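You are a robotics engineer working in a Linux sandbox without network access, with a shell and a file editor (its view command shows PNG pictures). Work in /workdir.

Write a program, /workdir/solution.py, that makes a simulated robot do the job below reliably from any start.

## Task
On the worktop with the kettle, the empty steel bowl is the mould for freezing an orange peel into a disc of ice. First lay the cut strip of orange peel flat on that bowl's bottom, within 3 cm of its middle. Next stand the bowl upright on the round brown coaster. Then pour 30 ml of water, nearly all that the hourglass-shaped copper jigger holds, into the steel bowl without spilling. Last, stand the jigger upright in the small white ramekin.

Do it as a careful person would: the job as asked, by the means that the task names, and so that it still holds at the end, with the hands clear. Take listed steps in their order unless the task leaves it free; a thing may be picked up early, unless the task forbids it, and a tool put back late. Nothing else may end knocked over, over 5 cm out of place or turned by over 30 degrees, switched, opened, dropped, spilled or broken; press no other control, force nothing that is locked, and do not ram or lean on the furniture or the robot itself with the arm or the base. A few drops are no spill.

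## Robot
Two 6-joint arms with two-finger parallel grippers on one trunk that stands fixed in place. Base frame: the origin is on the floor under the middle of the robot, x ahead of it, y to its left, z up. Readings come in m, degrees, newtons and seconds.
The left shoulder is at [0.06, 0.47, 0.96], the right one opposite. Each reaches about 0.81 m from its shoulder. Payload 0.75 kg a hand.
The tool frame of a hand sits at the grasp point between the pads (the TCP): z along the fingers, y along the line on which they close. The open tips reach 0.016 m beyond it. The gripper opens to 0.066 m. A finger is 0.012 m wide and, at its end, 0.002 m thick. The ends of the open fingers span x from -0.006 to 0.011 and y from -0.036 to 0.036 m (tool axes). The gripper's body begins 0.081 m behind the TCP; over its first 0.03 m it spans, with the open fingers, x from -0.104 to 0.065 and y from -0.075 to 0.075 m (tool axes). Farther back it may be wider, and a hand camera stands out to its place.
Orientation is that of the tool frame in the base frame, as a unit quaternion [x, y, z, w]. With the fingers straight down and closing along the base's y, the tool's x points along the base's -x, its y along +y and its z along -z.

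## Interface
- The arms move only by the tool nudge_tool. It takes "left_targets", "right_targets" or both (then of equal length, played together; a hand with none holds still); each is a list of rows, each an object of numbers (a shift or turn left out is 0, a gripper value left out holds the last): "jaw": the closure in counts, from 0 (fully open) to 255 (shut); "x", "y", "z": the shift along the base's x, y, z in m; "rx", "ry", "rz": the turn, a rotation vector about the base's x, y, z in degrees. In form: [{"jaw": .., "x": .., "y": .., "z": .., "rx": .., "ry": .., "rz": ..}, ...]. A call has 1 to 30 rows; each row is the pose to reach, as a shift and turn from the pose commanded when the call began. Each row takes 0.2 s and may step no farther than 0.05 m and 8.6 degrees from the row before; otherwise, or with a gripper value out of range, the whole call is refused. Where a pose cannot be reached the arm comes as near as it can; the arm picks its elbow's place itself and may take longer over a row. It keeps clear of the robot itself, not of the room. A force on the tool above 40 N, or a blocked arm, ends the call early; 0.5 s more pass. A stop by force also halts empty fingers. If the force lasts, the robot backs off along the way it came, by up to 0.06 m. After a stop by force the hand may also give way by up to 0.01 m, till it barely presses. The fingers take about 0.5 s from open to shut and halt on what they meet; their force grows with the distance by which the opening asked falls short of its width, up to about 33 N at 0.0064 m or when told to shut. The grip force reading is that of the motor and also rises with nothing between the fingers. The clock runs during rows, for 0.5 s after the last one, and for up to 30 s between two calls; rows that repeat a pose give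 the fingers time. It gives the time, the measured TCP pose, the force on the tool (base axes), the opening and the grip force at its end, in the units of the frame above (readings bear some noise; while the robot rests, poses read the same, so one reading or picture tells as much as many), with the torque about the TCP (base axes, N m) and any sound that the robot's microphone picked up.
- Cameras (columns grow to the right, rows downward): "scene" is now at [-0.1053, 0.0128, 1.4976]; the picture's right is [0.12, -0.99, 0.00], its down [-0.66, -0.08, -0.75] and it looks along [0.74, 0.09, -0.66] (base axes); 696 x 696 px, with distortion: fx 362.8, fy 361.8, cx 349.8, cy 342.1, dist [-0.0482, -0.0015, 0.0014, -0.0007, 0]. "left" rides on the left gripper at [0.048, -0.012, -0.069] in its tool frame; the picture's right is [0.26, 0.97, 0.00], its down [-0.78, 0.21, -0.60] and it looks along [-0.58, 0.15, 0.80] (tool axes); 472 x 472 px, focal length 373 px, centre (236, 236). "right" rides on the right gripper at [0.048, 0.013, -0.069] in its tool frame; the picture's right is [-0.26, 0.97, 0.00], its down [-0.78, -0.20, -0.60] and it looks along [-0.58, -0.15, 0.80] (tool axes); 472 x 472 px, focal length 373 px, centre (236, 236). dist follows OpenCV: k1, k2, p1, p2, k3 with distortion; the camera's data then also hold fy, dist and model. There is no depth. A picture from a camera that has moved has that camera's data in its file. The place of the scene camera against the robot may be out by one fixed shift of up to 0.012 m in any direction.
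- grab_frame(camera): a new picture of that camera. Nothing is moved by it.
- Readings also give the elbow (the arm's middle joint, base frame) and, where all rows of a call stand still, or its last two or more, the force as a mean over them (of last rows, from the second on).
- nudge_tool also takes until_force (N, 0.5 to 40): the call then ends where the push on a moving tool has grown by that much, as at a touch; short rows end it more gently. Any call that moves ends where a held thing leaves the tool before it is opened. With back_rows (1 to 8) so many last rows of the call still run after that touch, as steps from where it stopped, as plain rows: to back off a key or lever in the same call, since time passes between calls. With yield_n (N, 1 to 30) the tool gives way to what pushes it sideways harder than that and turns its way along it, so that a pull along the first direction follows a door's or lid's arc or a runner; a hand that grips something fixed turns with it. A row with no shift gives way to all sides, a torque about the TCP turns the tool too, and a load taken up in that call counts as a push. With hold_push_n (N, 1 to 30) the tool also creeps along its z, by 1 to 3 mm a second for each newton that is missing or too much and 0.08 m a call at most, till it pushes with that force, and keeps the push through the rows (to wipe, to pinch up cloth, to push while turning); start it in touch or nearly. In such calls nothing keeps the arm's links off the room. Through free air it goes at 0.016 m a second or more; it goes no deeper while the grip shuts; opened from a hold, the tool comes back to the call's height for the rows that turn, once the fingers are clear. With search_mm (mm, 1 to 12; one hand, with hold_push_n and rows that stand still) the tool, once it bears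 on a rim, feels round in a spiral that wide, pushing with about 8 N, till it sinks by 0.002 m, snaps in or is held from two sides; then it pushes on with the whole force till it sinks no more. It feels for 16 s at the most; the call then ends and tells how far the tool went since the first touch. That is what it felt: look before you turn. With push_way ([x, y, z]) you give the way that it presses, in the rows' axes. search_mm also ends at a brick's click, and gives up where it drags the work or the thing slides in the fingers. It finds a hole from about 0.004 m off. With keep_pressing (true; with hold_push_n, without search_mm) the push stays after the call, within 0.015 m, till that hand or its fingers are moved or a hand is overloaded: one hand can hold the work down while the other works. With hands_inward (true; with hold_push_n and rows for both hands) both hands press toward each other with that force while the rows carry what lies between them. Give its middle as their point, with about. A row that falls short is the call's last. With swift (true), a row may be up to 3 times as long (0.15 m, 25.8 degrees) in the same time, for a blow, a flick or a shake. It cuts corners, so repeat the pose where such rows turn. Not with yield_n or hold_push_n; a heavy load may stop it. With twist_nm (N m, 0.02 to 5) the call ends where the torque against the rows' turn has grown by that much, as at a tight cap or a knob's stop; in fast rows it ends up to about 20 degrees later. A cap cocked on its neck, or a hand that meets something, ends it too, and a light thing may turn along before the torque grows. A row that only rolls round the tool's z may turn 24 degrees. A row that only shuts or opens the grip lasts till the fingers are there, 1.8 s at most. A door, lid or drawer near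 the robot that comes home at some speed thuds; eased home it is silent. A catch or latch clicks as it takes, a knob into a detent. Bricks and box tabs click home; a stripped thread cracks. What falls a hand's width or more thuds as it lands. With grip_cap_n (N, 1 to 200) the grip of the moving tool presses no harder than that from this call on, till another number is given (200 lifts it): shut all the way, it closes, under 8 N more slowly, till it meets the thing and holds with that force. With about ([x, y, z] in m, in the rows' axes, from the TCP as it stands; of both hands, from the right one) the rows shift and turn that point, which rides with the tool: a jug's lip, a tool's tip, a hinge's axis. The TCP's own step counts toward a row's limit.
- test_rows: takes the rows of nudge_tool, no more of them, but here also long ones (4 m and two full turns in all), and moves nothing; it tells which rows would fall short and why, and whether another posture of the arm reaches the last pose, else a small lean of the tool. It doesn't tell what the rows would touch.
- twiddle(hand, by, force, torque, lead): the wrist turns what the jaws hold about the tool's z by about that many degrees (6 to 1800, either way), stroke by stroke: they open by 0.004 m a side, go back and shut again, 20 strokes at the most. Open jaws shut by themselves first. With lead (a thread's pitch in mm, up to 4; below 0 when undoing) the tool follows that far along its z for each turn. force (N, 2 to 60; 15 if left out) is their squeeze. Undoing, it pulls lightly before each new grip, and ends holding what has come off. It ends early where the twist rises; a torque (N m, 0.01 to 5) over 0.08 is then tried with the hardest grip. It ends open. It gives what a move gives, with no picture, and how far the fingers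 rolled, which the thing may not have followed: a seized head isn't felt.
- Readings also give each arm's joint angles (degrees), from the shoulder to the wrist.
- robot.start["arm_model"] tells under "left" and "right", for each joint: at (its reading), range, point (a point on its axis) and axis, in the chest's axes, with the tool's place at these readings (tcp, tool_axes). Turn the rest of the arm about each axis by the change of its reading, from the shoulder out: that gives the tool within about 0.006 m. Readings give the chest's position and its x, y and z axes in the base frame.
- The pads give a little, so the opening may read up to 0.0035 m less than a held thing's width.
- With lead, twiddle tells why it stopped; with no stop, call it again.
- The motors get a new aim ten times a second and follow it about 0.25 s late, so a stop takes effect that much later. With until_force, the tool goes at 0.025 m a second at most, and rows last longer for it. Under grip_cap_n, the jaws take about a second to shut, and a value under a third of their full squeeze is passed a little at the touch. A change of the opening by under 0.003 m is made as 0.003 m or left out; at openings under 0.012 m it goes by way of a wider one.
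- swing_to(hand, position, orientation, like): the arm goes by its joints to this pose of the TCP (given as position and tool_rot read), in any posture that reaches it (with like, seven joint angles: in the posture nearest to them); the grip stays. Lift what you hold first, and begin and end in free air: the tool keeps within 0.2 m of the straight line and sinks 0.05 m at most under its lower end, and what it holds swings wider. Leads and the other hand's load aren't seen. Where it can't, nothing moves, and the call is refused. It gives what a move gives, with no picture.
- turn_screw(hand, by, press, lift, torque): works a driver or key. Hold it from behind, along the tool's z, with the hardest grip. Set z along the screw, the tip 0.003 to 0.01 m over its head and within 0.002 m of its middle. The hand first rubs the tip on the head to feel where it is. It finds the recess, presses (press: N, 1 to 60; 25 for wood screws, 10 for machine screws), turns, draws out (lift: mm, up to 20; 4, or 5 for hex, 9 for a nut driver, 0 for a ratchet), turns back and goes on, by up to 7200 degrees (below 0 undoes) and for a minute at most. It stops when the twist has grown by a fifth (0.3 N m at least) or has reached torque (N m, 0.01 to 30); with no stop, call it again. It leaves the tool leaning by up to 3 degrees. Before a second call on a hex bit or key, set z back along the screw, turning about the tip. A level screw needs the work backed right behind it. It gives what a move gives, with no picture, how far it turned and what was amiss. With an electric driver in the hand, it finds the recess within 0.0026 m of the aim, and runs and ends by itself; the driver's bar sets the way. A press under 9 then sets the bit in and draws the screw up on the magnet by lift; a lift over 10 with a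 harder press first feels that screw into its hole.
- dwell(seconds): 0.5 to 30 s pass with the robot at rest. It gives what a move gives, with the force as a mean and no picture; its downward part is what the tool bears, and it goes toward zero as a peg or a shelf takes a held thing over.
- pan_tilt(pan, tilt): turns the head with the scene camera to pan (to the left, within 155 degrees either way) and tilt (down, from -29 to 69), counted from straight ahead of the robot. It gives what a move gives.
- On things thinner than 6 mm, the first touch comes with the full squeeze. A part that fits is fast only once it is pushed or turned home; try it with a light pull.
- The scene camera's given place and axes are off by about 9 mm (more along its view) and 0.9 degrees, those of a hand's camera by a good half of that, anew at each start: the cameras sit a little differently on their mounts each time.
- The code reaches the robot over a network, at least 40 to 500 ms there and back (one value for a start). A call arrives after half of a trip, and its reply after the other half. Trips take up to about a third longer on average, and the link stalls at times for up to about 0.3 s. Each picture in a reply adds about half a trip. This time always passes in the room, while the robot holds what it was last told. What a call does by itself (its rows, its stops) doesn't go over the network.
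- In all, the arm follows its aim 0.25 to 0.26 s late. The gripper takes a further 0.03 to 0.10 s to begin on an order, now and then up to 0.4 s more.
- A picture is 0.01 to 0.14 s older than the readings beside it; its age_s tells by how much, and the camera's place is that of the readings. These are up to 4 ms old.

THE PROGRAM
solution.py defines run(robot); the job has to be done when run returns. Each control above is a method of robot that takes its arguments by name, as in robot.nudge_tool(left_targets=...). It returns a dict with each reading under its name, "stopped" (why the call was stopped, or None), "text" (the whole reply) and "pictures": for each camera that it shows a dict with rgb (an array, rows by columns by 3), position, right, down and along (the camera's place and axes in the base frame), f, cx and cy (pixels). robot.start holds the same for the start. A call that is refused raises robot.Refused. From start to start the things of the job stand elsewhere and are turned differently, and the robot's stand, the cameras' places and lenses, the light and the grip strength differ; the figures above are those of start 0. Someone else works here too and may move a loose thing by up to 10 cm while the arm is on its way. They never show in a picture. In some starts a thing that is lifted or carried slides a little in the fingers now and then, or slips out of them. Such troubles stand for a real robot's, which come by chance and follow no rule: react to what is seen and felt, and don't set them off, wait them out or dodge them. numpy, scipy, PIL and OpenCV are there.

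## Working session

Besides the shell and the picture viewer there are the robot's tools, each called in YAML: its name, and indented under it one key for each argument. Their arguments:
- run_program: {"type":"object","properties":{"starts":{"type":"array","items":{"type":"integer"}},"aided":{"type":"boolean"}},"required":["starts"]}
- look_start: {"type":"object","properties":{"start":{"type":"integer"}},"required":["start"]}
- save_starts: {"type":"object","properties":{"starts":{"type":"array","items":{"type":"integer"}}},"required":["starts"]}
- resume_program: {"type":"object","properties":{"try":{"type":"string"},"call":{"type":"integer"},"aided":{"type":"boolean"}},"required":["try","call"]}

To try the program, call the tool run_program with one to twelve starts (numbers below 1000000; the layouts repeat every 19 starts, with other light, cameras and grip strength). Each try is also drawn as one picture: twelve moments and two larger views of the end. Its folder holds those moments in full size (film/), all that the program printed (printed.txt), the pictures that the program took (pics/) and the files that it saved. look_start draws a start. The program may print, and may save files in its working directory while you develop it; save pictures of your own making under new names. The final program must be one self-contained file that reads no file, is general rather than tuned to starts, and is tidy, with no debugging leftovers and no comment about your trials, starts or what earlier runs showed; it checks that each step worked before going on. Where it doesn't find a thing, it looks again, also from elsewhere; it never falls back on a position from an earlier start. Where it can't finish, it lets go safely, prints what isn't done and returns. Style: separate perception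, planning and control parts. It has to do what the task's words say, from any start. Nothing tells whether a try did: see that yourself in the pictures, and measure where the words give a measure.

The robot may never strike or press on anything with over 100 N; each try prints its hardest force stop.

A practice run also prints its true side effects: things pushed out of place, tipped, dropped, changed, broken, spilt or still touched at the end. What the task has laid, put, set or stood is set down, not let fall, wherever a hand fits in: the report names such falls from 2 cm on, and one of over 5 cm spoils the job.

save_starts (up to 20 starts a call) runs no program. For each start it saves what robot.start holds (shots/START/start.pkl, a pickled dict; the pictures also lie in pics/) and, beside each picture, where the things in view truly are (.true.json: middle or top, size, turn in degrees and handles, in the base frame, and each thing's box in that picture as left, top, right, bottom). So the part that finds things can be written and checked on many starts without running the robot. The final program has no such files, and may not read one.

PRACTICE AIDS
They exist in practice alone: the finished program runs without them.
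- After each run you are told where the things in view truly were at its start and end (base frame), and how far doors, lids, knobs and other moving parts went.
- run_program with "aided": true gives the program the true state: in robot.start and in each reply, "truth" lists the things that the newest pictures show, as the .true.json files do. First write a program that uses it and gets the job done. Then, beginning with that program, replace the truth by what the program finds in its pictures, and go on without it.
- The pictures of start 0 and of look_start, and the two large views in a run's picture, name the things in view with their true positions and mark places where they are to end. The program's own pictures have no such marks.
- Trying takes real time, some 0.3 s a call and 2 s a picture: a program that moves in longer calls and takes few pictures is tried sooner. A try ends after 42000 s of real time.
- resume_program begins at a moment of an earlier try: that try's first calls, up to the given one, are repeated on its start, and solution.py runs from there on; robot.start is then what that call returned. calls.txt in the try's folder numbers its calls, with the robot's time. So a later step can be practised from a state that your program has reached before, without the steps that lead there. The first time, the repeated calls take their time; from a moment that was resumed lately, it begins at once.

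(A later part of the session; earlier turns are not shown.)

```bash
cd /workdir; cat src/e_arm.py; cat src/a_head.py
```

```text
# ======================================================================================================
# Control
# ======================================================================================================

QUICK, BRISK, CALM, SLOW = 0.036, 0.026, 0.018, 0.007       # paces, in m a row
DEAD_BAND = np.array([0.12, 0.7, 0.35, 0.2, 0.3, 0.05])     # by so much a joint's aim must lead it against friction
FINEST = np.array([0.07, 0.07, 0.08, 0.25, 0.2, 0.4])       # no joint is turned back for less than this
HELD_WIDTHS = {"bowl": (0.0009, 0.015), "jigger": (0.015, 0.042)}


class Link:
    """Calls the robot and keeps its newest readings."""

    def __init__(self, robot):
        self.robot, self.readings = robot, robot.start

    def call(self, control, **arguments):
        try:
            reply = getattr(self.robot, control)(**arguments)
        except self.robot.Refused as refusal:
            raise Trouble("%s was refused: %s" % (control, refusal))
        if "left_position" in reply:
            self.readings = reply
        return reply

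    def picture(self, camera):
        return self.call("grab_frame", camera=camera)["pictures"][camera]

    def pose(self, side):
        return Pose(np.array(self.readings[side + "_position"]),
                    Rotation.from_quat(self.readings[side + "_tool_rot"]).as_matrix())

    def width(self, side):
        return self.readings[side + "_width"]


class Arm:
    """Moves one arm so that its true joint angles, as the World knows them, follow a path."""

    def __init__(self, link, world, side):
        self.link, self.world, self.side = link, world, side
        self.planner = Planner(world, side)
        self._start_afresh()

    def _start_afresh(self):
        self.aim = joints_for(self.side, self.link.pose(self.side))
        self.lead = np.zeros(6)

    @property
    def joints(self):
        return joints_for(self.side, self.link.pose(self.side)) + self.world.joint_errors(self.side)

    @property
    def pose(self):
        return tool_pose(self.side, self.joints)

    @property
    def width(self):
        return self.link.width(self.side)

    @property
    def load(self):
        return self.world.loads[self.side]

    @property
    def load_tilt(self):
        return angle_between((self.pose @ self.load.pose).R[:, 2], UP)

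    def _nudge(self, rows, **options):
        before, width = self.joints, self.width
        reply = self.link.call("nudge_tool", **{self.side + "_targets": rows}, **options)
        self.world.arm_moved(self.side, np.abs(self.joints - before).max())
        if self.load and self.load.name == "jigger":        # its cone parts the fingers as it slides down
            slide = np.clip((self.width - width) / JIGGER_TAPER, -0.001, SAG)
            self.world.loads[self.side] = Load("jigger", self.load.pose.shifted(-slide * self.load.pose.R[:, 2]))
        if reply["stopped"] or any("out of reach" in key for key in reply):
            self._start_afresh()
        if reply["stopped"]:
            raise Halted("the %s arm was stopped: %s" % (self.side, reply["stopped"]))

    def _aim_along(self, aims):
        """Sends joint aims as rows of tool poses."""
        steps = [self.aim]
        for aim in aims:
            distance, angle = tool_pose(self.side, steps[-1]).apart(tool_pose(self.side, aim))
            steps.extend(np.linspace(steps[-1], aim, int(max(distance / 0.044, angle / 7.5)) + 2)[1:])
        for first in range(1, len(steps), 30):
            origin, rows = tool_pose(self.side, self.aim), []
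            for self.aim in steps[first:first + 30]:
                pose = tool_pose(self.side, self.aim)
                values = [*(pose.p - origin.p), *rotvec(pose.R @ origin.R.T)]
                rows.append(dict(zip(("x", "y", "z", "rx", "ry", "rz"), map(float, values))))
            self._nudge(rows)

    def _pass_through(self, stations):
        """One row for each of these joint angles, with each joint led against its friction."""
        turning_point, aims = self.joints, []
        offset = self.aim - self.lead - turning_point
        for q in stations:
            moving = np.abs(q - turning_point) > FINEST
            self.lead = np.where(moving, np.sign(q - turning_point) * DEAD_BAND, self.lead)
            turning_point = np.where(moving, q, turning_point)
            aims.append(q + offset + self.lead)
        self._aim_along(aims)

    def follow(self, path, pace, stride=24):
        """Goes along a path of joint angles, and makes up for the lag after every `stride` rows."""
        poses = [tool_pose(self.side, q) for q in path]
        lengths = [max(distance, angle / 170, np.abs(change).max() / 260) + 1e-9 for (distance, angle), change in
                   zip((a.apart(b) for a, b in zip(poses, poses[1:])), np.diff(path, axis=0))]
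        along = np.concatenate([[0], np.cumsum(lengths)])
        time = np.linspace(0, 1, int(along[-1] / pace) + 2)[1:]
        eased = (time - 0.07 * np.sin(2 * np.pi * time)) * along[-1]
        stations = np.column_stack([np.interp(eased, along, column) for column in np.transpose(path)])
        for chunk in np.array_split(stations, -(-len(stations) // stride)):
            self._pass_through(chunk)

    def settle(self, goal, tolerance):
        for _ in range(7):
            distance, angle = self.pose.apart(goal)
            if distance < tolerance and angle < 0.4 + 400 * tolerance:
                return
            self.follow(self.planner.swept(self.joints, goal), SLOW)
        if self.pose.apart(goal)[0] > 0.008 + tolerance:
            raise Trouble("the %s arm does not get to its place" % self.side)

    def glide(self, goal, tolerance=0.0018, pace=SLOW):
        """A short straight move close to things."""
        path = self.planner.straight(self.joints, goal)
        if joint_room(path[-1]) < -8 or np.abs(np.diff(path, axis=0)).max() > 25:
            raise Trouble("the %s arm cannot reach that far" % self.side)
        self.follow(path, pace, stride=4)
        self.settle(goal, tolerance)

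    def travel(self, goal, skip=()):
        """A move of any length round the things that are in the way."""
        for leg in self.planner.route(self.joints, goal, self.width, self.load, skip):
            if np.abs(leg[-1] - self.joints).max() > 0.5:
                self.follow(np.vstack([self.joints, leg[1:]]), CALM if self.load else BRISK, 10)
                self.settle(tool_pose(self.side, leg[-1]), 0.006)

    def sweep(self, poses, pace):
        """Straight moves through these poses, without a stop."""
        path = [self.joints]
        for pose in poses:
            path.extend(self.planner.straight(path[-1], pose)[1:])
        self.follow(np.array(path), pace)

    def dash(self, goal):
        """Like travel, in one go and less exactly, for a hand that has nothing to spill."""
        self.follow(np.vstack(self.planner.route(self.joints, goal, self.width, self.load)), QUICK)

    def lower(self, goal, beyond):
        """Feels down to `goal`, and up to `beyond` further; tells whether it met something, and then rests on it."""
        step, held_back, free_offset = 0.003, 0.0, self.aim - self.lead - self.joints
        for _ in range(60):
            z = self.pose.p[2]
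            if z < goal.p[2] - beyond + 0.001:
                return False
            self._pass_through([joints_for(self.side, Pose(at_height(goal.p, z - step), goal.R))])
            missing = step - (z - self.pose.p[2])
            held_back = max(0.0, held_back + missing - 0.0007)
            if held_back == 0:
                free_offset = self.aim - self.lead - self.joints
            if held_back > np.interp(z - goal.p[2], (0.005, 0.015), (0.0035, 0.02)):     # joints stick at times
                break
        self.lead = np.zeros(6)
        self._aim_along([self.joints + free_offset])
        return True

    def set_jaws(self, width, force=200, step=OPEN):
        steps = max(1, int(abs(width - self.width) / step))
        jaws = np.clip(255 * (1 - np.linspace(self.width, width, steps + 1)[1:] / OPEN), 0, 255)
        self._nudge([{"jaw": float(jaw)} for jaw in (*jaws, jaws[-1], jaws[-1])], grip_cap_n=force)


"""Peel into the steel bowl, bowl onto the coaster, 30 ml from the jigger into the bowl, jigger into the ramekin.

The left hand moves the peel and the bowl; the jigger is worked by the hand that reaches it better.
Lengths are in m, angles in degrees and positions in the base frame, unless a docstring says otherwise.

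Parts:  geometry -> perception (Picture, Shape, World, View, Eyes) -> planning (Planner)
        -> control (Link, Arm) -> the job (Job).
"""
import itertools
from collections import namedtuple

import cv2
import numpy as np
from scipy.ndimage import gaussian_filter1d, map_coordinates, maximum_filter
from scipy.optimize import least_squares
from scipy.spatial.transform import Rotation

TOP = 0.91              # height of the worktop
UP = np.array([0.0, 0.0, 1.0])
OPEN = 0.066            # widest opening of a gripper
TIP = 0.016             # the fingertips reach this far beyond the TCP


class Trouble(Exception):
    """A step cannot be finished."""


class Halted(Trouble):
    """The robot has ended a move early."""


# ======================================================================================================
# Geometry
# ======================================================================================================

def unit(v):
    v = np.asarray(v, float)
    return v / np.maximum(np.linalg.norm(v, axis=-1, keepdims=True), 1e-12)


def turn(rotvec):
    """Rotation matrix of a rotation vector in degrees."""
    return Rotation.from_rotvec(rotvec, degrees=True).as_matrix()


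def rotvec(matrix):
    return Rotation.from_matrix(matrix).as_rotvec(degrees=True)


def heading(v):
    return np.degrees(np.arctan2(v[1], v[0]))


def level(azimuth):
    """Level unit vector with that heading."""
    return np.array([np.cos(np.radians(azimuth)), np.sin(np.radians(azimuth)), 0.0])


def at_height(point, z):
    return np.array([point[0], point[1], z])


def gap(a, b):
    """Level distance of two points."""
    return float(np.hypot(a[0] - b[0], a[1] - b[1]))


def angle_between(a, b):
    return float(np.degrees(np.arccos(np.clip(unit(a) @ unit(b), -1, 1))))


def aligning(a, b):
    """The smallest rotation that takes direction a to direction b."""
    return turn(unit(np.cross(a, b)) * angle_between(a, b))


def pointing(azimuth, pitch):
    """Tool axes with the fingers along `azimuth`, `pitch` below level, and closing level."""
    return about_z(azimuth) @ about_y(90 + pitch)


class Pose(namedtuple("Pose", "p R")):
    """A place p and axes R (as columns)."""

    def __matmul__(self, other):
        return Pose(self.p + self.R @ other.p, self.R @ other.R)

    def inverse(self):
        return Pose(-self.R.T @ self.p, self.R.T)

    def to_outer(self, points):
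        return np.asarray(points) @ self.R.T + self.p

    def to_inner(self, points):
        return (np.asarray(points) - self.p) @ self.R

    def shifted(self, by):
        return Pose(self.p + by, self.R)

    def towards(self, other, part):
        return Pose(self.p + (other.p - self.p) * part, turn(rotvec(other.R @ self.R.T) * part) @ self.R)

    def apart(self, other):
        """Distance and angle to another pose."""
        return np.linalg.norm(other.p - self.p), np.linalg.norm(rotvec(other.R @ self.R.T))


def standing(foot):
    return Pose(np.asarray(foot, float), np.eye(3))


# ======================================================================================================
# The robot's build
# ======================================================================================================

SHOULDERS = {"left": np.array([0.06, 0.47, 0.96]), "right": np.array([0.06, -0.47, 0.96])}
UPPER_ARM, FOREARM, HAND, ELBOW_SET = 0.3059, 0.3, 0.1997, 11.27
JOINT_RANGE = np.array([[-170, 170], [-100, 66], [28, 172], [-168, 168], [13, 123], [-170, 170]])


def about_y(angle):
    c, s = np.cos(np.radians(angle)), np.sin(np.radians(angle))
    return np.array([[c, 0, s], [0, 1, 0], [-s, 0, c]])


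def about_z(angle):
    c, s = np.cos(np.radians(angle)), np.sin(np.radians(angle))
    return np.array([[c, -s, 0], [s, c, 0], [0, 0, 1]])


def arm_chain(side, q):
    """Elbow, wrist and tool pose at the six joint angles q."""
    swing = about_z(q[0])
    forearm = swing @ about_y(q[1] + q[2])
    tool = forearm @ about_z(q[3]) @ about_y(q[4]) @ about_z(q[5])
    elbow = SHOULDERS[side] + UPPER_ARM * (swing @ about_y(q[1] + ELBOW_SET))[:, 2]
    wrist = elbow + FOREARM * forearm[:, 2]
    return elbow, wrist, Pose(wrist + HAND * tool[:, 2], tool)


def tool_pose(side, q):
    return arm_chain(side, q)[2]


def joints_for(side, pose):
    """Joint angles with the elbow up; they lie outside JOINT_RANGE if the pose is out of reach."""
    wrist = pose.p - HAND * pose.R[:, 2] - SHOULDERS[side]
    bend = np.arccos(np.clip((wrist @ wrist - UPPER_ARM ** 2 - FOREARM ** 2) / (2 * UPPER_ARM * FOREARM), -1, 1))
    lean = (np.arctan2(np.hypot(*wrist[:2]), wrist[2])
            - np.arctan2(FOREARM * np.sin(bend), UPPER_ARM + FOREARM * np.cos(bend)))
    swing, lean, bend = heading(wrist), np.degrees(lean), np.degrees(bend)
    rest = (about_z(swing) @ about_y(lean + bend)).T @ pose.R
    roll = heading(rest[:, 2])
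    rest = about_z(-roll) @ rest
    return np.array([swing, lean - ELBOW_SET, bend + ELBOW_SET, roll,
                     heading([rest[2, 2], rest[0, 2]]), heading([rest[1, 1], rest[1, 0]])])


def joint_room(q):
    """Least angle by which the joints stay inside their range."""
    return float(np.minimum(q - JOINT_RANGE[:, 0], JOINT_RANGE[:, 1] - q).min())


def box_points(*ranges):
    return np.array(list(itertools.product(*(np.linspace(a, b, int((b - a) / 0.025) + 2) for a, b in ranges))))


GRIPPER_PARTS = [box_points((-0.03, 0.03), (-0.075, 0.075), (-0.111, -0.081)),      # rail
                 box_points((0.03, 0.068), (-0.033, 0.033), (-0.111, -0.062)),      # camera
                 box_points((-0.104, -0.03), (-0.03, 0.03), (-0.125, -0.081)),      # bracket
                 box_points((-0.04, 0.04), (-0.04, 0.04), (-0.21, -0.111))]         # motor


def finger_corners(width, side):
    """Corners of one finger in the tool frame: four at its tip, then four at its root."""
    inner = side * width / 2
    tip = [(x, inner + side * t, TIP) for x in (0.0075, -0.002) for t in (0, 0.002)]
    root = [(0.0205, inner, -0.05), (0.0205, inner + side * 0.0305, -0.05),
            (-0.0164, inner, -0.05), (-0.0164, inner + side * 0.0305, -0.05)]
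    return np.array(tip + root)


def finger_points(width):
    fingers = [finger_corners(width, side) for side in (-1, 1)]
    return np.vstack([c[:4] + (c[4:] - c[:4]) * part for c in fingers for part in np.linspace(0, 1.25, 8)])


def link_points(start, end):
    """Points that wrap one link of an arm."""
    corners = 0.028 * np.array(list(itertools.product((-1, 1), repeat=3)))
    return (np.linspace(start, end, 7)[:, None] + corners).reshape(-1, 3)
```

```bash
cd /workdir; cat dev/x12.py; cat dev/hooks.py; cat dev/x7.py; ls runs | tail -40
```

```text
_pw, _sj = Job.pour_water, Job.stand_jigger
_shots = []
_wrap(Arm, 'sweep', lambda s, r, poses, *a, **k: _p('   sweep', s.side, poses[-1].p.round(3), 'err', _mm(s.pose.p - poses[-1].p), s.link.readings[s.side + '_ft_force']))
_wrap(Arm, 'dash', lambda s, r, goal, *a, **k: _p('   dash', s.side, goal.p.round(3), 'err', _mm(s.pose.p - goal.p)))
_tt = Job.tilt_through
def _tt2(job, arm, stations, pace, stride):
    t = job.link.readings['time']; r = _tt(job, arm, stations, pace, stride)
    _p('tilt_through', pace, 'took %.1f' % (job.link.readings['time'] - t), 'tilt %.1f' % arm.load_tilt)
    if pace == POUR_PACE:
        _S['t0'] = job.link.readings['time']; b = job.world.foot('bowl')
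        lips = [s.to_outer(Shape.circle(JIGGER.height, JIGGER.radius, 36)) for s in stations]
        _p('LIPS', ' '.join(_mm(l[l[:, 2].argmin()] - b) for l in lips), 'heading %.0f' % heading(stations[-1].R[:, 2]), 'peel', _mm(job.world.foot('peel') - b), job.world.peel_axis)
    return r
Job.tilt_through = _tt2
def _sj2(job):
    _sj(job); _print('ending took %.1f' % (job.link.readings['time'] - _S['t0']))
Job.stand_jigger = _sj2


# ---------------- development hooks ----------------
import pickle, copy, time as _time, traceback
_N = {'bowl': 'steel cube bowl', 'coaster': 'coaster', 'ramekin': 'ramekin', 'jigger': 'tall copper jigger', 'peel': 'orange peel'}
_S = dict(truth={}, calls=0, looks=[], moves=[], job=None)
_LOG = open('dev.txt', 'w')
def _p(*a):
    print('[%d %.0fs]' % (_S['calls'], _S['job'].link.readings['time']), *a, file=_LOG); _LOG.flush()
def _mm(v): return '(' + ' '.join('%.0f' % x for x in np.asarray(v) * 1000) + ')'
def _f1(v): return '(' + ' '.join('%.1f' % x for x in v) + ')'
_call = Link.call
def _call2(self, control, **kw):
    _S['calls'] += 1
    r = _call(self, control, **kw)
    for t in r.get('truth', []): _S['truth'][t['name']] = dict(t, at=_S['calls'])
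    if r.get('stopped') or any('reach' in k or 'sound' in k or 'heard' in k for k in r): _p('!!!', r['text'][:300].replace('\n', ' | '))
    if control == 'grab_frame': _S['pic'] = r['pictures'][kw['camera']]
    if control == 'nudge_tool':
        a = _S['job'].arms['left' if 'left_targets' in kw else 'right']
        _S['moves'].append((_S['calls'], a.side, a.aim.copy(), a.lead.copy(), joints_for(a.side, self.pose(a.side)), r[a.side + '_ft_force'], r[a.side + '_width']))
    return r
Link.call = _call2
_find = find_shape
def find_shape(picture, shape, feet, reach, lifts=(0.0,)):
    r = _find(picture, shape, feet, reach, lifts)
    _S.setdefault('finds', []).append('%s%s%s' % ([k for k in SHAPES if SHAPES[k] is shape][0][0], 'W' if reach > 0.06 else '', ':%.2f/%.2f/%.2f' % (r[1], r[0].quality, r[0].share) if r else ':-'))
    return r
_put = World.put
def _put2(self, name, place, spread):
    _p('   put', name, np.round(place, 3), 'was', self.foot(name).round(3) if name in self.known else None); _put(self, name, place, spread)
World.put = _put2
_look = Eyes.look
def _look2(self, camera, *wanted):
    _S['finds'] = []; w = self.world
    pre = dict(world=copy.deepcopy(w.__dict__), mounts=dict(self.mounts), checks=dict(self.finger_checks), readings={k: v for k, v in self.link.readings.items() if k not in ('pictures', 'text')})
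    before = {s: tool_pose(s, self.true_joints(s)) for s in SHOULDERS}
    v, seen = _look(self, camera, *wanted)
    _S['looks'].append(dict(pre, call=_S['calls'], camera=camera, wanted=wanted, pic=_S['pic'], truth=dict(_S['truth'])))
    s = ' '.join(n[0] + _mm((w.foot(n) - _S['truth'][_N[n]]['centre'])[:2]) if _N[n] in _S['truth'] else n[0] for n in THINGS if n in seen)
    if camera != 'scene':
        now = tool_pose(camera, self.true_joints(camera))
        s += ' | d' + _mm(now.p - before[camera].p) + _f1(rotvec(now.R @ before[camera].R.T)) + ' je' + _f1(w.joint_errors(camera))
    for side, load in w.loads.items():
        if load:
            P = tool_pose(side, self.true_joints(side)) @ load.pose; t = _S['truth'].get(_N[load.name])
            mid = P.to_outer(UP * (SHAPES[load.name].height / 2 if load.name != 'peel' else 0.004))
            s += ' | held tilt %.1f' % angle_between(P.R[:, 2], UP) + (' true %s err %s' % (t.get('tilt'), _mm(mid - t['centre'])) if t and t['at'] == _S['calls'] else '')
    _p('look', camera, wanted, s, '|', ' '.join(_S['finds']))
    return v, seen
Eyes.look = _look2
def _wrap(cls, name, after=None):
    f = getattr(cls, name)
    def g(self, *a, **k):
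        if after is None: _p('>>', name)
        r = f(self, *a, **k)
        if after: after(self, r, *a, **k)
        return r
    setattr(cls, name, g)
for _n in ('survey', 'lay_peel', 'pick_peel', 'stand_bowl', 'pick_bowl', 'pour_water', 'pick_jigger', 'stand_jigger', 'recover', 'put_back', 'find', 'let_go'): _wrap(Job, _n)
_wrap(Arm, 'glide', lambda s, r, goal, *a, **k: _p('   glide', s.side, goal.p.round(3), 'err', _mm(s.pose.p - goal.p), '%.1f' % s.pose.apart(goal)[1]))
_wrap(Arm, 'travel', lambda s, r, goal, *a, **k: _p('   travel', s.side, goal.p.round(3), 'err', _mm(s.pose.p - goal.p), 'q', s.joints.round()))
_wrap(Arm, 'lower', lambda s, r, goal, *a, **k: _p('   lower', r, 'err', _mm(s.pose.p - goal.p)))
_wrap(Arm, 'set_jaws', lambda s, r, *a, **k: _p('   jaws', a, s.width, s.link.readings[s.side + '_gripper_force']))
_wrap(Job, 'measure_water', lambda s, r, *a: (_p('WATER', r), print('water', r)))
_wh = water_height
def water_height(*a):
    r = _wh(*a); _p('   water height', r); return r
_print = print
def run(robot):
    job = _S['job'] = Job(robot)
    global print
    def print(*a, **k):
        _print(*a, **k)
        if 'file' not in k: _p('PRINT', *a)
    try: job.run()
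    except Exception: _print(traceback.format_exc()[-1500:])
    _print('calls', _S['calls'], 'time', job.link.readings['time'], 'water', job.water)
    pickle.dump(dict(looks=[{k: _plain(v) for k, v in l.items()} for l in _S['looks']], moves=_S['moves']), open('looks.pkl', 'wb'))
def _plain(v):
    if isinstance(v, Pose): return ('Pose', v.p, v.R)
    if isinstance(v, Load): return ('Load', v.name, _plain(v.pose))
    if isinstance(v, dict): return {k: _plain(x) for k, x in v.items()}
    return v
def _truth(job, name, camera='scene'):
    job.link.picture(camera); return _S['truth'][_N[name]]
def _flipped(t): return np.mean([c[2] for c in t['corners']]) < t['centre'][2] - 0.0006
def _flip(job):
    arm = job.arms['left']; home = job.world.foot('peel') + [0, 0.04, 0]
    for k in range(5):
        if k == 0: job.get_bearings(arm, 'peel', 'bowl', 'coaster')
        if job.attempt(lambda: job.pick_peel(arm) if not arm.load else None): return
        opts = []
        for swing, roll, z, pitch in itertools.product(range(-90, 91, 10), (0, 180), (0.1, 0.12, 0.14), (-25, -15, -5)):
            R = pointing(arm.planner.bearing(home) + swing, pitch) @ about_z(roll)
            opts.append((100 * z + pitch / 4, [Pose(at_height(home, TOP + z), R)]))
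        plan = arm.planner._best(opts, arm.joints, 0.035, arm.load)
        _p('flip pose', plan.poses[0].p, plan.poses[0].R[:, 2], plan.poses[0].R[:, 0])
        arm.travel(arm.pose.shifted(UP * 0.12))
        load = arm.load; job.world.loads['left'] = None
        try: arm.travel(plan.poses[0])
        except Halted: arm.travel(plan.poses[0])
        job.link.picture('scene')
        arm.set_jaws(OPEN, gradually=True)
        job.world.put('peel', home, 0.03)
        job.rest(arm); job.find('peel'); t = _truth(job, 'peel'); _p('FLIP', k, t, _flipped(t))
        if _flipped(t): return

VAR = {364.6: ('flip', 0, .052, 70), 359.2: ('flip', 0, .052, 70), 363.1: ('flip', 3, .052, 70), 365.9: ('flip', 8, .052, 70),
       348.0: ('none', 0, .052, 70), 371.6: ('up', 3, .052, 70), 347.5: ('up', 8, .052, 70), 356.8: ('up', 16, .052, 70),
       368.4: ('up', 4, .016, 0), 398.1: ('up', 3, .058, 110), 337.5: ('up', 0, .052, 70), 336.4: ('up', 6, .045, 150)}
def run(robot):
    global LIP_RADIUS, LIP_ASIDE
    job = _S['job'] = Job(robot)
    f = robot.start['pictures']['scene']['f']; side, secs, radius, aside = VAR[min(VAR, key=lambda k: abs(k - f))]
    print('variant', side, secs, radius, aside)
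    job.attempt(job.survey)
    if side == 'flip': _flip(job)
    if side != 'none': job.attempt(job.lay_peel)
    else: job.get_bearings(job.arms['left'], 'peel', 'bowl', 'coaster')
    job.attempt(job.stand_bowl)
    arm, left = job.arms['right'], job.arms['left']
    job.attempt(lambda: job.pick_jigger(70) if not arm.load else None)
    tilt = tilt_to_keep(max(job.water - POUR - CLINGING, 0.1))
    job.eyes.look('scene', 'bowl'); b = job.world.foot('bowl'); hold = facing(arm.load.pose)
    mount = job.eyes.mounts['left']; R = pointing(-72, 76)
    left.travel(Pose(b + [0.0, 0, 0.02] - R @ mount.to_outer(unit([0, -0.25, 1]) * 0.3), R))
    LIP_RADIUS, LIP_ASIDE = radius, aside
    course, lip = pouring_course(hold, tilt, -60)
    poses = [Pose(b, about_z(43)) @ t for t in course]
    _p('lip', lip, 'tilt', tilt, 'room', joint_room(np.array([joints_for('right', p) for p in poses])))
    arm.travel(poses[0])
    job.eyes.look('scene', 'bowl'); poses = [p.shifted(job.world.foot('bowl') - b) for p in poses]
    def go(ps, pace, stride=24): arm.follow(np.array([arm.joints] + [joints_for('right', p) for p in ps]), pace, stride)
    go(poses[:6], CALM, 6); arm.settle(poses[5], 0.003)
    shots = []
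    def snap():
        r = job.link.call('grab_frame', camera='left')
        shots.append((job.link.readings['time'], r['pictures']['left']['rgb'])); T = {t['name']: t for t in r.get('truth', [])}
        _p('snap', T.get('orange peel'), T.get('tall copper jigger', {}).get('tilt'))
    snap(); job.link.picture('scene')
    if secs == 0: go(poses[6:], QUICK)
    elif secs <= 4: go(poses[6:], 0.27 / (5 * secs - 1))
    else:
        n = 2 if secs <= 8 else 4; path = np.array([joints_for('right', p) for p in poses[5:]]); rows = int(5 * secs / n)
        fine = np.column_stack([np.interp(np.linspace(0, 1, rows * n + 1)[1:], np.linspace(0, 1, len(path)), c) for c in path.T])
        for chunk in np.split(fine, n): arm._pass_through(chunk); snap()
    t0 = job.link.readings['time']; snap()
    for _ in range(2):
        if arm.load_tilt < tilt - 2: go(poses[-1:], SLOW)
    job.link.call('dwell', seconds=1.0); snap()
    go([p.shifted(UP * 0.04) for p in poses[-3:3:-1]], BRISK); snap()
    go([poses[0].shifted(UP * 0.025)], BRISK); snap()
    go([poses[0].shifted([-0.03, -0.14, 0.05])], BRISK); snap()
    while job.link.readings['time'] < t0 + 17: job.link.call('dwell', seconds=1.5); snap()
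    job.link.picture('scene')
    pickle.dump([(t - t0, im) for t, im in shots], open('shots.pkl', 'wb'))
034_start50
034_start69
034_start88
035_start0
035_start1
035_start13
035_start14
035_start16
035_start2
035_start3
035_start4
035_start5
035_start6
035_start8
035_start9
036_start2
036_start383
036_start386
036_start387
036_start389
036_start390
036_start391
036_start392
036_start395
036_start397
036_start398
036_start8
037_start383
038_start400
038_start401
038_start402
038_start403
038_start404
038_start405
038_start406
038_start407
038_start408
038_start409
038_start410
038_start411
```

```bash
cd /workdir; ls runs/*/shots.pkl; cat dev/v10.py; cat dev/v7.py; cat dev/x9.py | head -60; for f in dev/v1.py dev/v3.py dev/v5.py dev/v6.py; do echo "# $f"; cat $f; done
```

```text
runs/034_start107/shots.pkl
runs/034_start126/shots.pkl
runs/034_start145/shots.pkl
runs/034_start164/shots.pkl
runs/034_start183/shots.pkl
runs/034_start202/shots.pkl
runs/034_start221/shots.pkl
runs/034_start240/shots.pkl
runs/034_start31/shots.pkl
runs/034_start50/shots.pkl
runs/034_start69/shots.pkl
runs/034_start88/shots.pkl
runs/035_start0/shots.pkl
runs/035_start1/shots.pkl
runs/035_start13/shots.pkl
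runs/035_start14/shots.pkl
runs/035_start16/shots.pkl
runs/035_start2/shots.pkl
runs/035_start4/shots.pkl
runs/035_start5/shots.pkl
runs/035_start6/shots.pkl
runs/035_start8/shots.pkl
runs/035_start9/shots.pkl
runs/037_start383/shots.pkl
import sys; sys.path.insert(0,'/workdir/dev')
from rl import *
from rl import _un
tiles=[]
for f in sum([sorted(glob.glob('/workdir/runs/%s'%r)) for r in sys.argv[1:]],[]):
    L=[_un(l) for l in pickle.load(open(f+'/looks.pkl','rb'))['looks']]
    post=[l for l in L if l['wanted']==('ramekin',) and l['camera']=='scene']
    if not post: continue
    l=post[0]
    e=eyes_of(l); P=Picture(l['pic']); b=e.world.foot('bowl'); c=P.project(b+UP*0.035); z=380/(0.18*P.pixels_per_metre(b))
    im=cv2.warpAffine(np.ascontiguousarray(l['pic']['rgb'][...,::-1]),np.array([[z,0,190-z*c[0]],[0,z,150-z*c[1]]]),(380,300),flags=cv2.INTER_LANCZOS4)
    im=np.clip(im*(200/np.percentile(im,85)),0,255).astype(np.uint8)
    cv2.putText(im,f[-12:].replace('_start',' '),(5,20),0,0.6,(255,0,0),2); tiles.append(im)
while len(tiles)%5: tiles.append(tiles[0]*0)
cv2.imwrite('/workdir/pics/v.png',np.vstack([np.hstack(tiles[i:i+5]) for i in range(0,len(tiles),5)]))
import sys; sys.path.insert(0,'/workdir/dev')
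from rl import *
from rl import _un
tiles=[]
for f in sorted(sum([glob.glob('/workdir/runs/%s'%r) for r in sys.argv[1:]],[])):
    L=[_un(l) for l in pickle.load(open(f+'/looks.pkl','rb'))['looks']]
    post=[l for l in L if l['wanted']==('ramekin',) and l['camera']=='scene']
    if not post: continue
    l=post[0]
    ref=[k for k in L if k['wanted']==('jigger',) and k['camera']=='scene' and 60<k['call']<l['call']][0]
    e=eyes_of(l); P=Picture(l['pic']); c=P.project(e.world.foot('bowl')).astype(int)
    a,b=(np.log(cv2.GaussianBlur(np.asarray(x['pic']['rgb']).astype(np.float32).mean(2),(0,0),0.8)+5) for x in (ref,l))
    D=b-a; D-=np.median(D[c[1]-60:c[1]+80,c[0]-120:c[0]+120])
    im=np.clip(150+700*D,0,255).astype(np.uint8)
    im=np.pad(im,200)[c[1]+200-150:c[1]+200+90,c[0]+200-150:c[0]+200+150]
    im=cv2.resize(im,None,fx=1.6,fy=1.6,interpolation=cv2.INTER_CUBIC)
    cv2.putText(im,f[-3:],(5,25),0,0.9,0,2); tiles.append(im)
while len(tiles)%4: tiles.append(tiles[0]*0)
cv2.imwrite('/workdir/pics/v.png',np.vstack([np.hstack(tiles[i:i+4]) for i in range(0,len(tiles),4)]))

A, B = ('A', 0.015, 0, 0.014), ('B', 0.045, 150, 0.009)
VAR = {362.8: A, 331.1: B, 344.6: B, 349.0: A, 334.2: A, 365.1: B, 357.0: A, 384.9: B, 391.9: A, 351.1: B, 381.8: A, 372.1: B}
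_run0 = run
_pw, _sj = Job.pour_water, Job.stand_jigger
_shots = []
def _snap(job, cam):
    r = job.link.call('grab_frame', camera=cam); T = {t['name']: t for t in r.get('truth', [])}
    p = r['pictures'][cam]; P = Picture(p); P.camera = tool_pose(cam, job.eyes.true_joints(cam)) @ job.eyes.mounts[cam]
    b = job.world.foot('bowl'); px = P.project(np.array([b]))[0]; d = P.camera.to_inner(b)[2]
    _shots.append((job.link.readings['time'] - _S['t0'], p['rgb'], px, d)); _p('snap', T.get('orange peel'), T.get('steel cube bowl'))
    pickle.dump(_shots, open('shots.pkl', 'wb'))
_tt = Job.tilt_through
def _tt2(job, arm, stations, pace, stride):
    t = job.link.readings['time']; r = _tt(job, arm, stations, pace, stride)
    _p('tilt_through', pace, 'took %.1f' % (job.link.readings['time'] - t), 'tilt %.1f' % arm.load_tilt)
    if pace == POUR_PACE:
        _S['t0'] = job.link.readings['time']; b = job.world.foot('bowl')
        lips = [s.to_outer(Shape.circle(JIGGER.height, JIGGER.radius, 36)) for s in stations]
        _p('LIPS', ' '.join(_mm(l[l[:, 2].argmin()] - b) for l in lips), 'heading %.0f' % heading(stations[-1].R[:, 2]), 'peel', _mm(job.world.foot('peel') - b), job.world.peel_axis)
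        _snap(job, arm.side)
    return r
Job.tilt_through = _tt2
def _pw2(job):
    _pw(job); _snap(job, job.jigger_arm.side)
def _sj2(job):
    _sj(job); arm = job.jigger_arm; _p('END of job')
    job.look_from(arm, job.world.foot('bowl'), 0.2, 85); _snap(job, arm.side)
Job.pour_water, Job.stand_jigger = _pw2, _sj2
def run(robot):
    global LIP_RADIUS, LIP_ASIDE, POUR_PACE
    f = robot.start['pictures']['scene']['f']; name, LIP_RADIUS, LIP_ASIDE, POUR_PACE = VAR[min(VAR, key=lambda k: abs(k - f))]
    _print('variant', name); _run0(robot)
# dev/v1.py
import sys, pickle, glob, cv2, numpy as np
run, times, z = sys.argv[1], [float(t) for t in sys.argv[2].split(',')], float(sys.argv[3])
rows = []
for s in sys.argv[4:]:
    S = pickle.load(open(glob.glob(f'/workdir/runs/{run}_start{s}/shots.pkl')[0], 'rb')); v = open(f'/workdir/runs/{run}_start{s}/printed.txt').readline()[8:-1]
    ims = []
    for t in times:
        tt, im = min(S, key=lambda x: abs(x[0] - t))
        im = cv2.resize(np.ascontiguousarray(im[20:270, 115:385, ::-1]), None, fx=z, fy=z, interpolation=cv2.INTER_CUBIC)
        im = np.clip(im * 1.25, 0, 255).astype(np.uint8)
        cv2.putText(im, '%s %s t%.1f' % (s, v, tt), (3, 14), 0, 0.5, (255, 0, 0), 1); ims.append(im)
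    rows.append(np.hstack(ims))
cv2.imwrite('/workdir/pics/v.png', np.vstack(rows))
# dev/v3.py
from rl import *
from rl import _un
import cv2
rows=[]
for s in sys.argv[1:]:
    f = glob.glob('/workdir/runs/'+s)[0]; L = [_un(l) for l in pickle.load(open(f + '/looks.pkl', 'rb'))['looks']]
    S = pickle.load(open(f + '/shots.pkl', 'rb'))
    held = [l for l in L if any(x and x.name == 'jigger' for x in l['world']['loads'].values())]
    pre = [l for l in held if 'bowl' in l['wanted'] and l['camera']=='scene'][-1]
    post = [l for l in L if l['call']>pre['call'] and l['camera']=='scene']
    ims=[np.ascontiguousarray(x[1][..., ::-1]) for x in S[:2]]
    for l in [post[0], post[-1]]:
        P = Picture(l['pic']); c = P.project(np.array([pre['truth']['steel cube bowl']['centre']]))[0].astype(int)
        im = cv2.resize(np.ascontiguousarray(l['pic']['rgb'][c[1]-70:c[1]+70, c[0]-70:c[0]+70, ::-1]), (472, 472), interpolation=cv2.INTER_CUBIC)
        cv2.putText(im, '%s +%.0f' % (s[-3:], l['readings']['time']-pre['readings']['time']), (3,14), 0, 0.5, (0,0,255), 1); ims.append(im)
    rows.append(np.hstack(ims))
cv2.imwrite('/workdir/pics/v.png', np.vstack(rows))
# dev/v5.py
import sys; sys.path.insert(0,'/workdir/dev')
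from rl import *
from rl import _un
tiles=[]
for run in sys.argv[1:]:
    f=glob.glob('/workdir/runs/%s'%run)[0]
    L=[_un(l) for l in pickle.load(open(f+'/looks.pkl','rb'))['looks']]
    l=[l for l in L if l['wanted']==('ramekin',) and l['camera']=='scene'][0]
    e=eyes_of(l); P=Picture(l['pic']); c=P.project(e.world.foot('bowl')).astype(int)
    im=np.pad(l['pic']['rgb'],((150,150),(150,150),(0,0)))[c[1]+150-115:c[1]+150+85,c[0]+150-110:c[0]+150+110]
    im=cv2.resize(im,None,fx=2.9,fy=2.9,interpolation=cv2.INTER_CUBIC)
    im=np.clip(im*(215/np.percentile(im,90)),0,255).astype(np.uint8)
    cv2.putText(im,run[-3:],(5,25),0,0.9,(255,255,0),2); tiles.append(im)
while len(tiles)%2: tiles.append(tiles[0]*0)
cv2.imwrite('/workdir/pics/v.png',np.vstack([np.hstack(tiles[i:i+2]) for i in range(0,len(tiles),2)])[...,::-1])
# dev/v6.py
import sys, pickle, glob, cv2, numpy as np
rows=[]
for run in sys.argv[1:]:
    S=pickle.load(open('/workdir/runs/034_start%s/shots.pkl'%run,'rb')); ims=[]
    idx=[1,2,3,len(S)-4,len(S)-1] if len(S)<12 else [1,2,3,5,len(S)-1]
    for t,im in [S[i] for i in idx]:
        im=np.ascontiguousarray(im[0:300,76:396,::-1]); im=cv2.resize(im,(384,360),interpolation=cv2.INTER_CUBIC)
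        im = np.clip(im * (170 / np.percentile(im, 80)), 0, 255).astype(np.uint8)
        cv2.putText(im,'%s t%.1f %s'%(run,t,open('/workdir/runs/034_start%s/printed.txt'%run).readline()[8:-1]),(3,14),0,0.5,(255,0,0),1); ims.append(im)
    rows.append(np.hstack(ims))
cv2.imwrite('/workdir/pics/v.png', np.vstack(rows))
```

```bash
cd /workdir; cat runs/038_start400/dev.txt | tail -90 | cut -c1-220
```

```text
[118 150s] PRINT water 37.445868461238014
[119 152s]    jaws (0.052,) 0.0519 0.0
[123 159s]    travel left [ 0.275 -0.004  1.012] err (0 2 -3) q [-76.   9. 103.  54.  36. -74.]
[124 159s] look scene ('jigger',) p b j r | j:0.54/0.94/0.74 r:0.42/0.83/1.00 b:0.58/0.97/1.00
[125 159s] look left ('jigger',) j r | d(0 -1 -0)(-0.2 0.1 -0.2) je(-0.3 0.2 -0.3 3.1 -0.9 2.9) | j:0.52/0.92/0.81 r:0.39/0.86/0.62
[126 161s]    glide left [ 0.275 -0.003  1.012] err (2 -1 -1) 0.5
[128 164s]    glide left [ 0.3   -0.023  0.988] err (-0 0 -1) 0.4
[129 164s] look left ('jigger',) j r | d(0 -0 -0)(0.0 -0.0 -0.1) je(-0.2 0.3 -0.4 3.1 -0.9 3.0) | j:0.52/0.90/0.83 r:0.37/0.90/0.42
[131 167s]    glide left [ 0.321 -0.04   0.966] err (-1 -0 -1) 0.2
[132 167s] look left ('jigger',) j | d(0 -0 -0)(-0.0 0.0 -0.1) je(-0.2 0.3 -0.4 3.1 -1.0 3.1) | j:0.52/0.85/0.60 r:0.22/0.63/0.16
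[133 168s]    glide left [ 0.321 -0.039  0.966] err (0 -1 -1) 0.4
[134 172s]    jaws (0, 7) 0.0237 4.9
[135 173s]    jaws (0,) 0.0231 25.3
[137 176s]    glide left [ 0.322 -0.039  0.985] err (0 -2 2) 0.5
[138 176s] look left () r | d(-0 -0 -1)(0.0 0.1 -0.2) je(-0.2 0.3 -0.4 3.1 -0.9 3.2) | held tilt 1.0 | r:0.42/0.86/0.42
[142 184s]    travel left [0.521 0.156 1.064] err (0 1 -1) q [-42.  11.  90.  39.  35. -52.]
[143 184s] look scene ('bowl',) b r | held tilt 0.2 | r:0.43/0.81/1.00 b:0.51/0.97/0.56
[144 184s] look left ('bowl',)  | d(0 -1 2)(-0.2 -0.3 -0.1) je(-0.2 0.2 -0.4 3.3 -0.8 3.1) | held tilt 1.8 | bW:0.04/0.22/0.14
[146 189s] tilt_through 0.018 took 4.7 tilt 26.3
[147 189s] look left ('bowl',) r | d(-2 -1 -2)(0.1 0.5 -0.2) je(-0.4 0.2 -0.3 2.9 -0.2 3.2) | held tilt 26.5 | bW:- c:- r:0.23/0.76/0.36
[148 189s] look scene ('bowl',) b r | held tilt 26.5 | r:0.39/0.78/1.00 b:0.48/0.97/0.33
[149 195s] tilt_through 0.014 took 6.1 tilt 77.8
[149 195s] LIPS (-9 -9 167) (-9 -9 156) (-9 -9 137) (-9 -9 117) (-9 -9 107) (-9 -9 99) (-9 -9 91) (-9 -9 83) heading 30 peel (3 -0 3) 32.0
[151 200s] tilt_through 0.036 took 4.1 tilt 0.5
[151 200s] >> stand_jigger
[152 204s] !!! time: 203.6 | left_position: [0.5506, -0.0454, 1.0224] | left_tool_rot: [0.299, 0.844, -0.218, 0.388] | left_ft_force: [-0.4, -0.4, 0.7] | left_wrist_torque: [0.19, 0.23, 0.01] | left_width: 0.0231 | left_
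[152 204s] PRINT Trouble: the left arm was stopped: stopped in row 11 (left hand): the force on the tool passed its limit at 40 N (the readings are from after the stop); the commanded pose is now the measured one
[152 204s] >> recover
[153 204s]    glide left [ 0.554 -0.044  1.025] err (-0 0 -2) 0.1
[153 204s] >> stand_jigger
[154 205s]    dash left [ 0.558 -0.042  1.038] err (1 -1 -5)
[155 205s] look scene ('ramekin',) b r | held tilt 0.6 | r:0.35/0.72/0.64 b:0.37/0.92/0.31
[156 205s] look left ('ramekin',)  | d(0 -0 1)(-0.3 -0.1 0.0) je(-0.3 0.1 -0.4 3.1 -0.5 3.0) | held tilt 3.1 | rW:0.16/0.63/0.10
[157 209s]    sweep left [ 0.559 -0.041  0.987] err (-2 1 -9) [13.8, -13.5, 3.5]
[159 211s]    sweep left [ 0.559 -0.041  0.972] err (-0 -1 11) [4.2, -5.5, 5.1]
[159 211s] PRINT Trouble: the jigger has not gone down to the ramekin's floor
[159 211s] >> recover
[162 215s]    glide left [ 0.559 -0.043  1.024] err (0 -0 2) 0.1
[162 215s] >> stand_jigger
[163 216s]    dash left [ 0.559 -0.041  1.037] err (0 0 3)
[164 216s] look scene ('ramekin',) r | held tilt 0.3 | r:0.33/0.69/0.61 b:- c:-
[165 216s] look left ('ramekin',)  | d(0 0 -0)(0.2 -0.0 0.0) je(-0.3 0.1 -0.4 3.3 -0.3 3.1) | held tilt 0.9 | rW:0.08/0.47/0.26
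[166 219s]    sweep left [ 0.56  -0.041  0.988] err (-1 1 3) [12.1, -12.7, 2.5]
[167 220s]    sweep left [ 0.56  -0.041  0.973] err (-1 -0 14) [0.8, -3.9, 5.4]
[167 220s] PRINT Trouble: the jigger has not gone down to the ramekin's floor
[167 220s] >> recover
[170 224s]    glide left [ 0.559 -0.041  1.025] err (2 -1 -1) 0.3
[170 224s] >> put_back
[175 232s]    travel left [ 0.322 -0.039  0.994] err (-1 0 -1) q [-71.  19.  93.  53.  32. -69.]
[187 244s]    lower True err (-0 0 2)
[187 244s] >> let_go
[187 244s]    put jigger [ 0.312 -0.032  0.915] was None
[188 246s]    jaws (0.048,) 0.0483 0.1
[189 248s]    sweep left [ 0.278 -0.004  1.02 ] err (2 -3 -3) [5.8, -16.6, -1.9]
[189 248s] >> stand_jigger
[189 248s] >> find
[190 248s] look scene ('jigger',) p b j r | j:0.46/0.91/0.50 r:0.38/0.77/0.89 b:0.57/0.96/1.00
[190 248s] >> pick_jigger
[190 248s] >> find
[191 248s] look scene ('jigger',) p b j r | j:0.43/0.90/0.47 r:0.38/0.77/0.89 b:0.57/0.96/1.00
[194 256s]    travel left [0.28  0.498 1.16 ] err (-0 0 2) q [  9. -24.  94.  -2. 108.   8.]
[195 257s]    jaws (0.066,) 0.066 0.0
[197 261s]    travel right [ 0.268 -0.181  1.136] err (-0 1 -3) q [ 56. -17.  98.  -4.  72.   7.]
[198 261s] look right ('jigger', 'ramekin') b j r | d(3 -4 1)(-0.6 -0.2 -0.5) je(-0.5 0.3 -0.1 -0.4 2.3 -0.5) | j:0.50/0.78/0.86 r:0.43/0.82/1.00 b:0.51/0.93/1.00 c:-
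[199 264s]    jaws (0.052,) 0.0519 0.0
[201 268s]    travel right [ 0.258 -0.073  1.006] err (1 -2 -2) q [ 78.  -3. 123. -76.  36.  99.]
[202 268s] look scene ('jigger',) p b j r | j:0.55/0.89/0.89 r:0.42/0.81/1.00 b:0.57/0.96/1.00
[203 268s] look right ('jigger',) j r | d(1 -1 -1)(-0.1 -0.0 -0.3) je(-0.7 0.4 -0.0 -0.4 2.3 -0.2) | j:0.53/0.89/0.79 r:0.40/0.85/0.96 b:- c:-
[205 271s]    glide right [ 0.256 -0.074  1.006] err (-2 1 0) 0.4
[207 274s]    glide right [ 0.283 -0.054  0.985] err (0 0 -0) 0.2
[208 274s] look right ('jigger',) j r | d(0 0 -0)(-0.0 -0.1 0.1) je(-0.7 0.4 -0.0 -0.6 2.3 -0.2) | j:0.48/0.84/0.80 r:0.35/0.84/0.78 b:- c:-
[210 277s]    glide right [ 0.307 -0.037  0.966] err (0 0 -0) 0.2
[211 277s] look right ('jigger',) j r | d(1 0 -0)(0.0 -0.1 -0.2) je(-0.7 0.5 -0.1 -0.5 2.5 -0.1) | j:0.48/0.87/0.55 r:0.28/0.88/0.17 c:-
[215 282s]    glide right [ 0.307 -0.037  0.966] err (-1 1 0) 0.2
[216 285s]    jaws (0, 7) 0.0243 5.6
[217 286s]    jaws (0,) 0.0234 25.1
[219 289s]    glide right [ 0.305 -0.035  0.989] err (1 -0 0) 0.3
[220 289s] look right () b r | d(-1 1 -1)(0.0 0.2 0.3) je(-0.6 0.6 -0.1 -0.5 2.2 -0.1) | held tilt 0.3 | r:0.46/0.85/0.39 b:0.24/0.99/0.28 c:-
[221 293s]    dash right [ 0.547 -0.044  1.046] err (1 -0 9)
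[222 293s] look scene ('ramekin',) p b r | held tilt 1.3 | r:0.30/0.65/0.61 b:0.56/0.96/1.00
[223 293s] look right ('ramekin',)  | d(1 -0 2)(-0.1 -0.5 0.2) je(-0.7 0.5 -0.2 -0.7 2.1 -0.4) | held tilt 1.6 | rW:0.05/0.31/0.10
[224 295s]    sweep right [ 0.548 -0.043  0.996] err (1 -2 -1) [1.5, 1.9, 5.3]
[225 297s]    sweep right [ 0.548 -0.043  0.981] err (1 -0 0) [1.7, 2.6, 5.2]
[225 297s] >> let_go
[225 297s]    put jigger [ 0.547 -0.045  0.918] was None
[226 299s]    jaws (0.048,) 0.0477 0.1
[227 301s]    sweep right [ 0.489 -0.069  1.032] err (2 -1 -7) [13.2, 14.7, -1.2]
[228 301s] look right ('jigger',) j r | d(-4 2 -0)(-0.0 0.1 0.4) je(-0.3 0.3 0.1 -0.6 2.2 -0.3) | j:0.41/0.85/0.67 r:0.33/0.73/0.37 b:0.09/0.86/0.23
[229 303s]    sweep right [ 0.488 -0.068  1.094] err (-3 1 -2) [0.7, 1.1, -9.3]
[229 303s] PRINT Done.
```

```bash
cd /workdir; head -qn1 runs/034_start*/printed.txt | paste - <(ls -d runs/034_start*); python3 dev/v6.py 31 50 69 88; cp pics/v.png pics/va.png; python3 dev/v6.py 107 126 145 164; cp pics/v.png pics/vb.png
```

```text
variant none 0 0.052 70	runs/034_start107
variant up 3 0.052 70	runs/034_start126
variant up 8 0.052 70	runs/034_start145
variant up 16 0.052 70	runs/034_start164
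variant up 4 0.016 0	runs/034_start183
variant up 3 0.058 110	runs/034_start202
variant up 0 0.052 70	runs/034_start221
variant up 6 0.045 150	runs/034_start240
variant flip 0 0.052 70	runs/034_start31
variant flip 0 0.052 70	runs/034_start50
variant flip 3 0.052 70	runs/034_start69
variant flip 8 0.052 70	runs/034_start88
```

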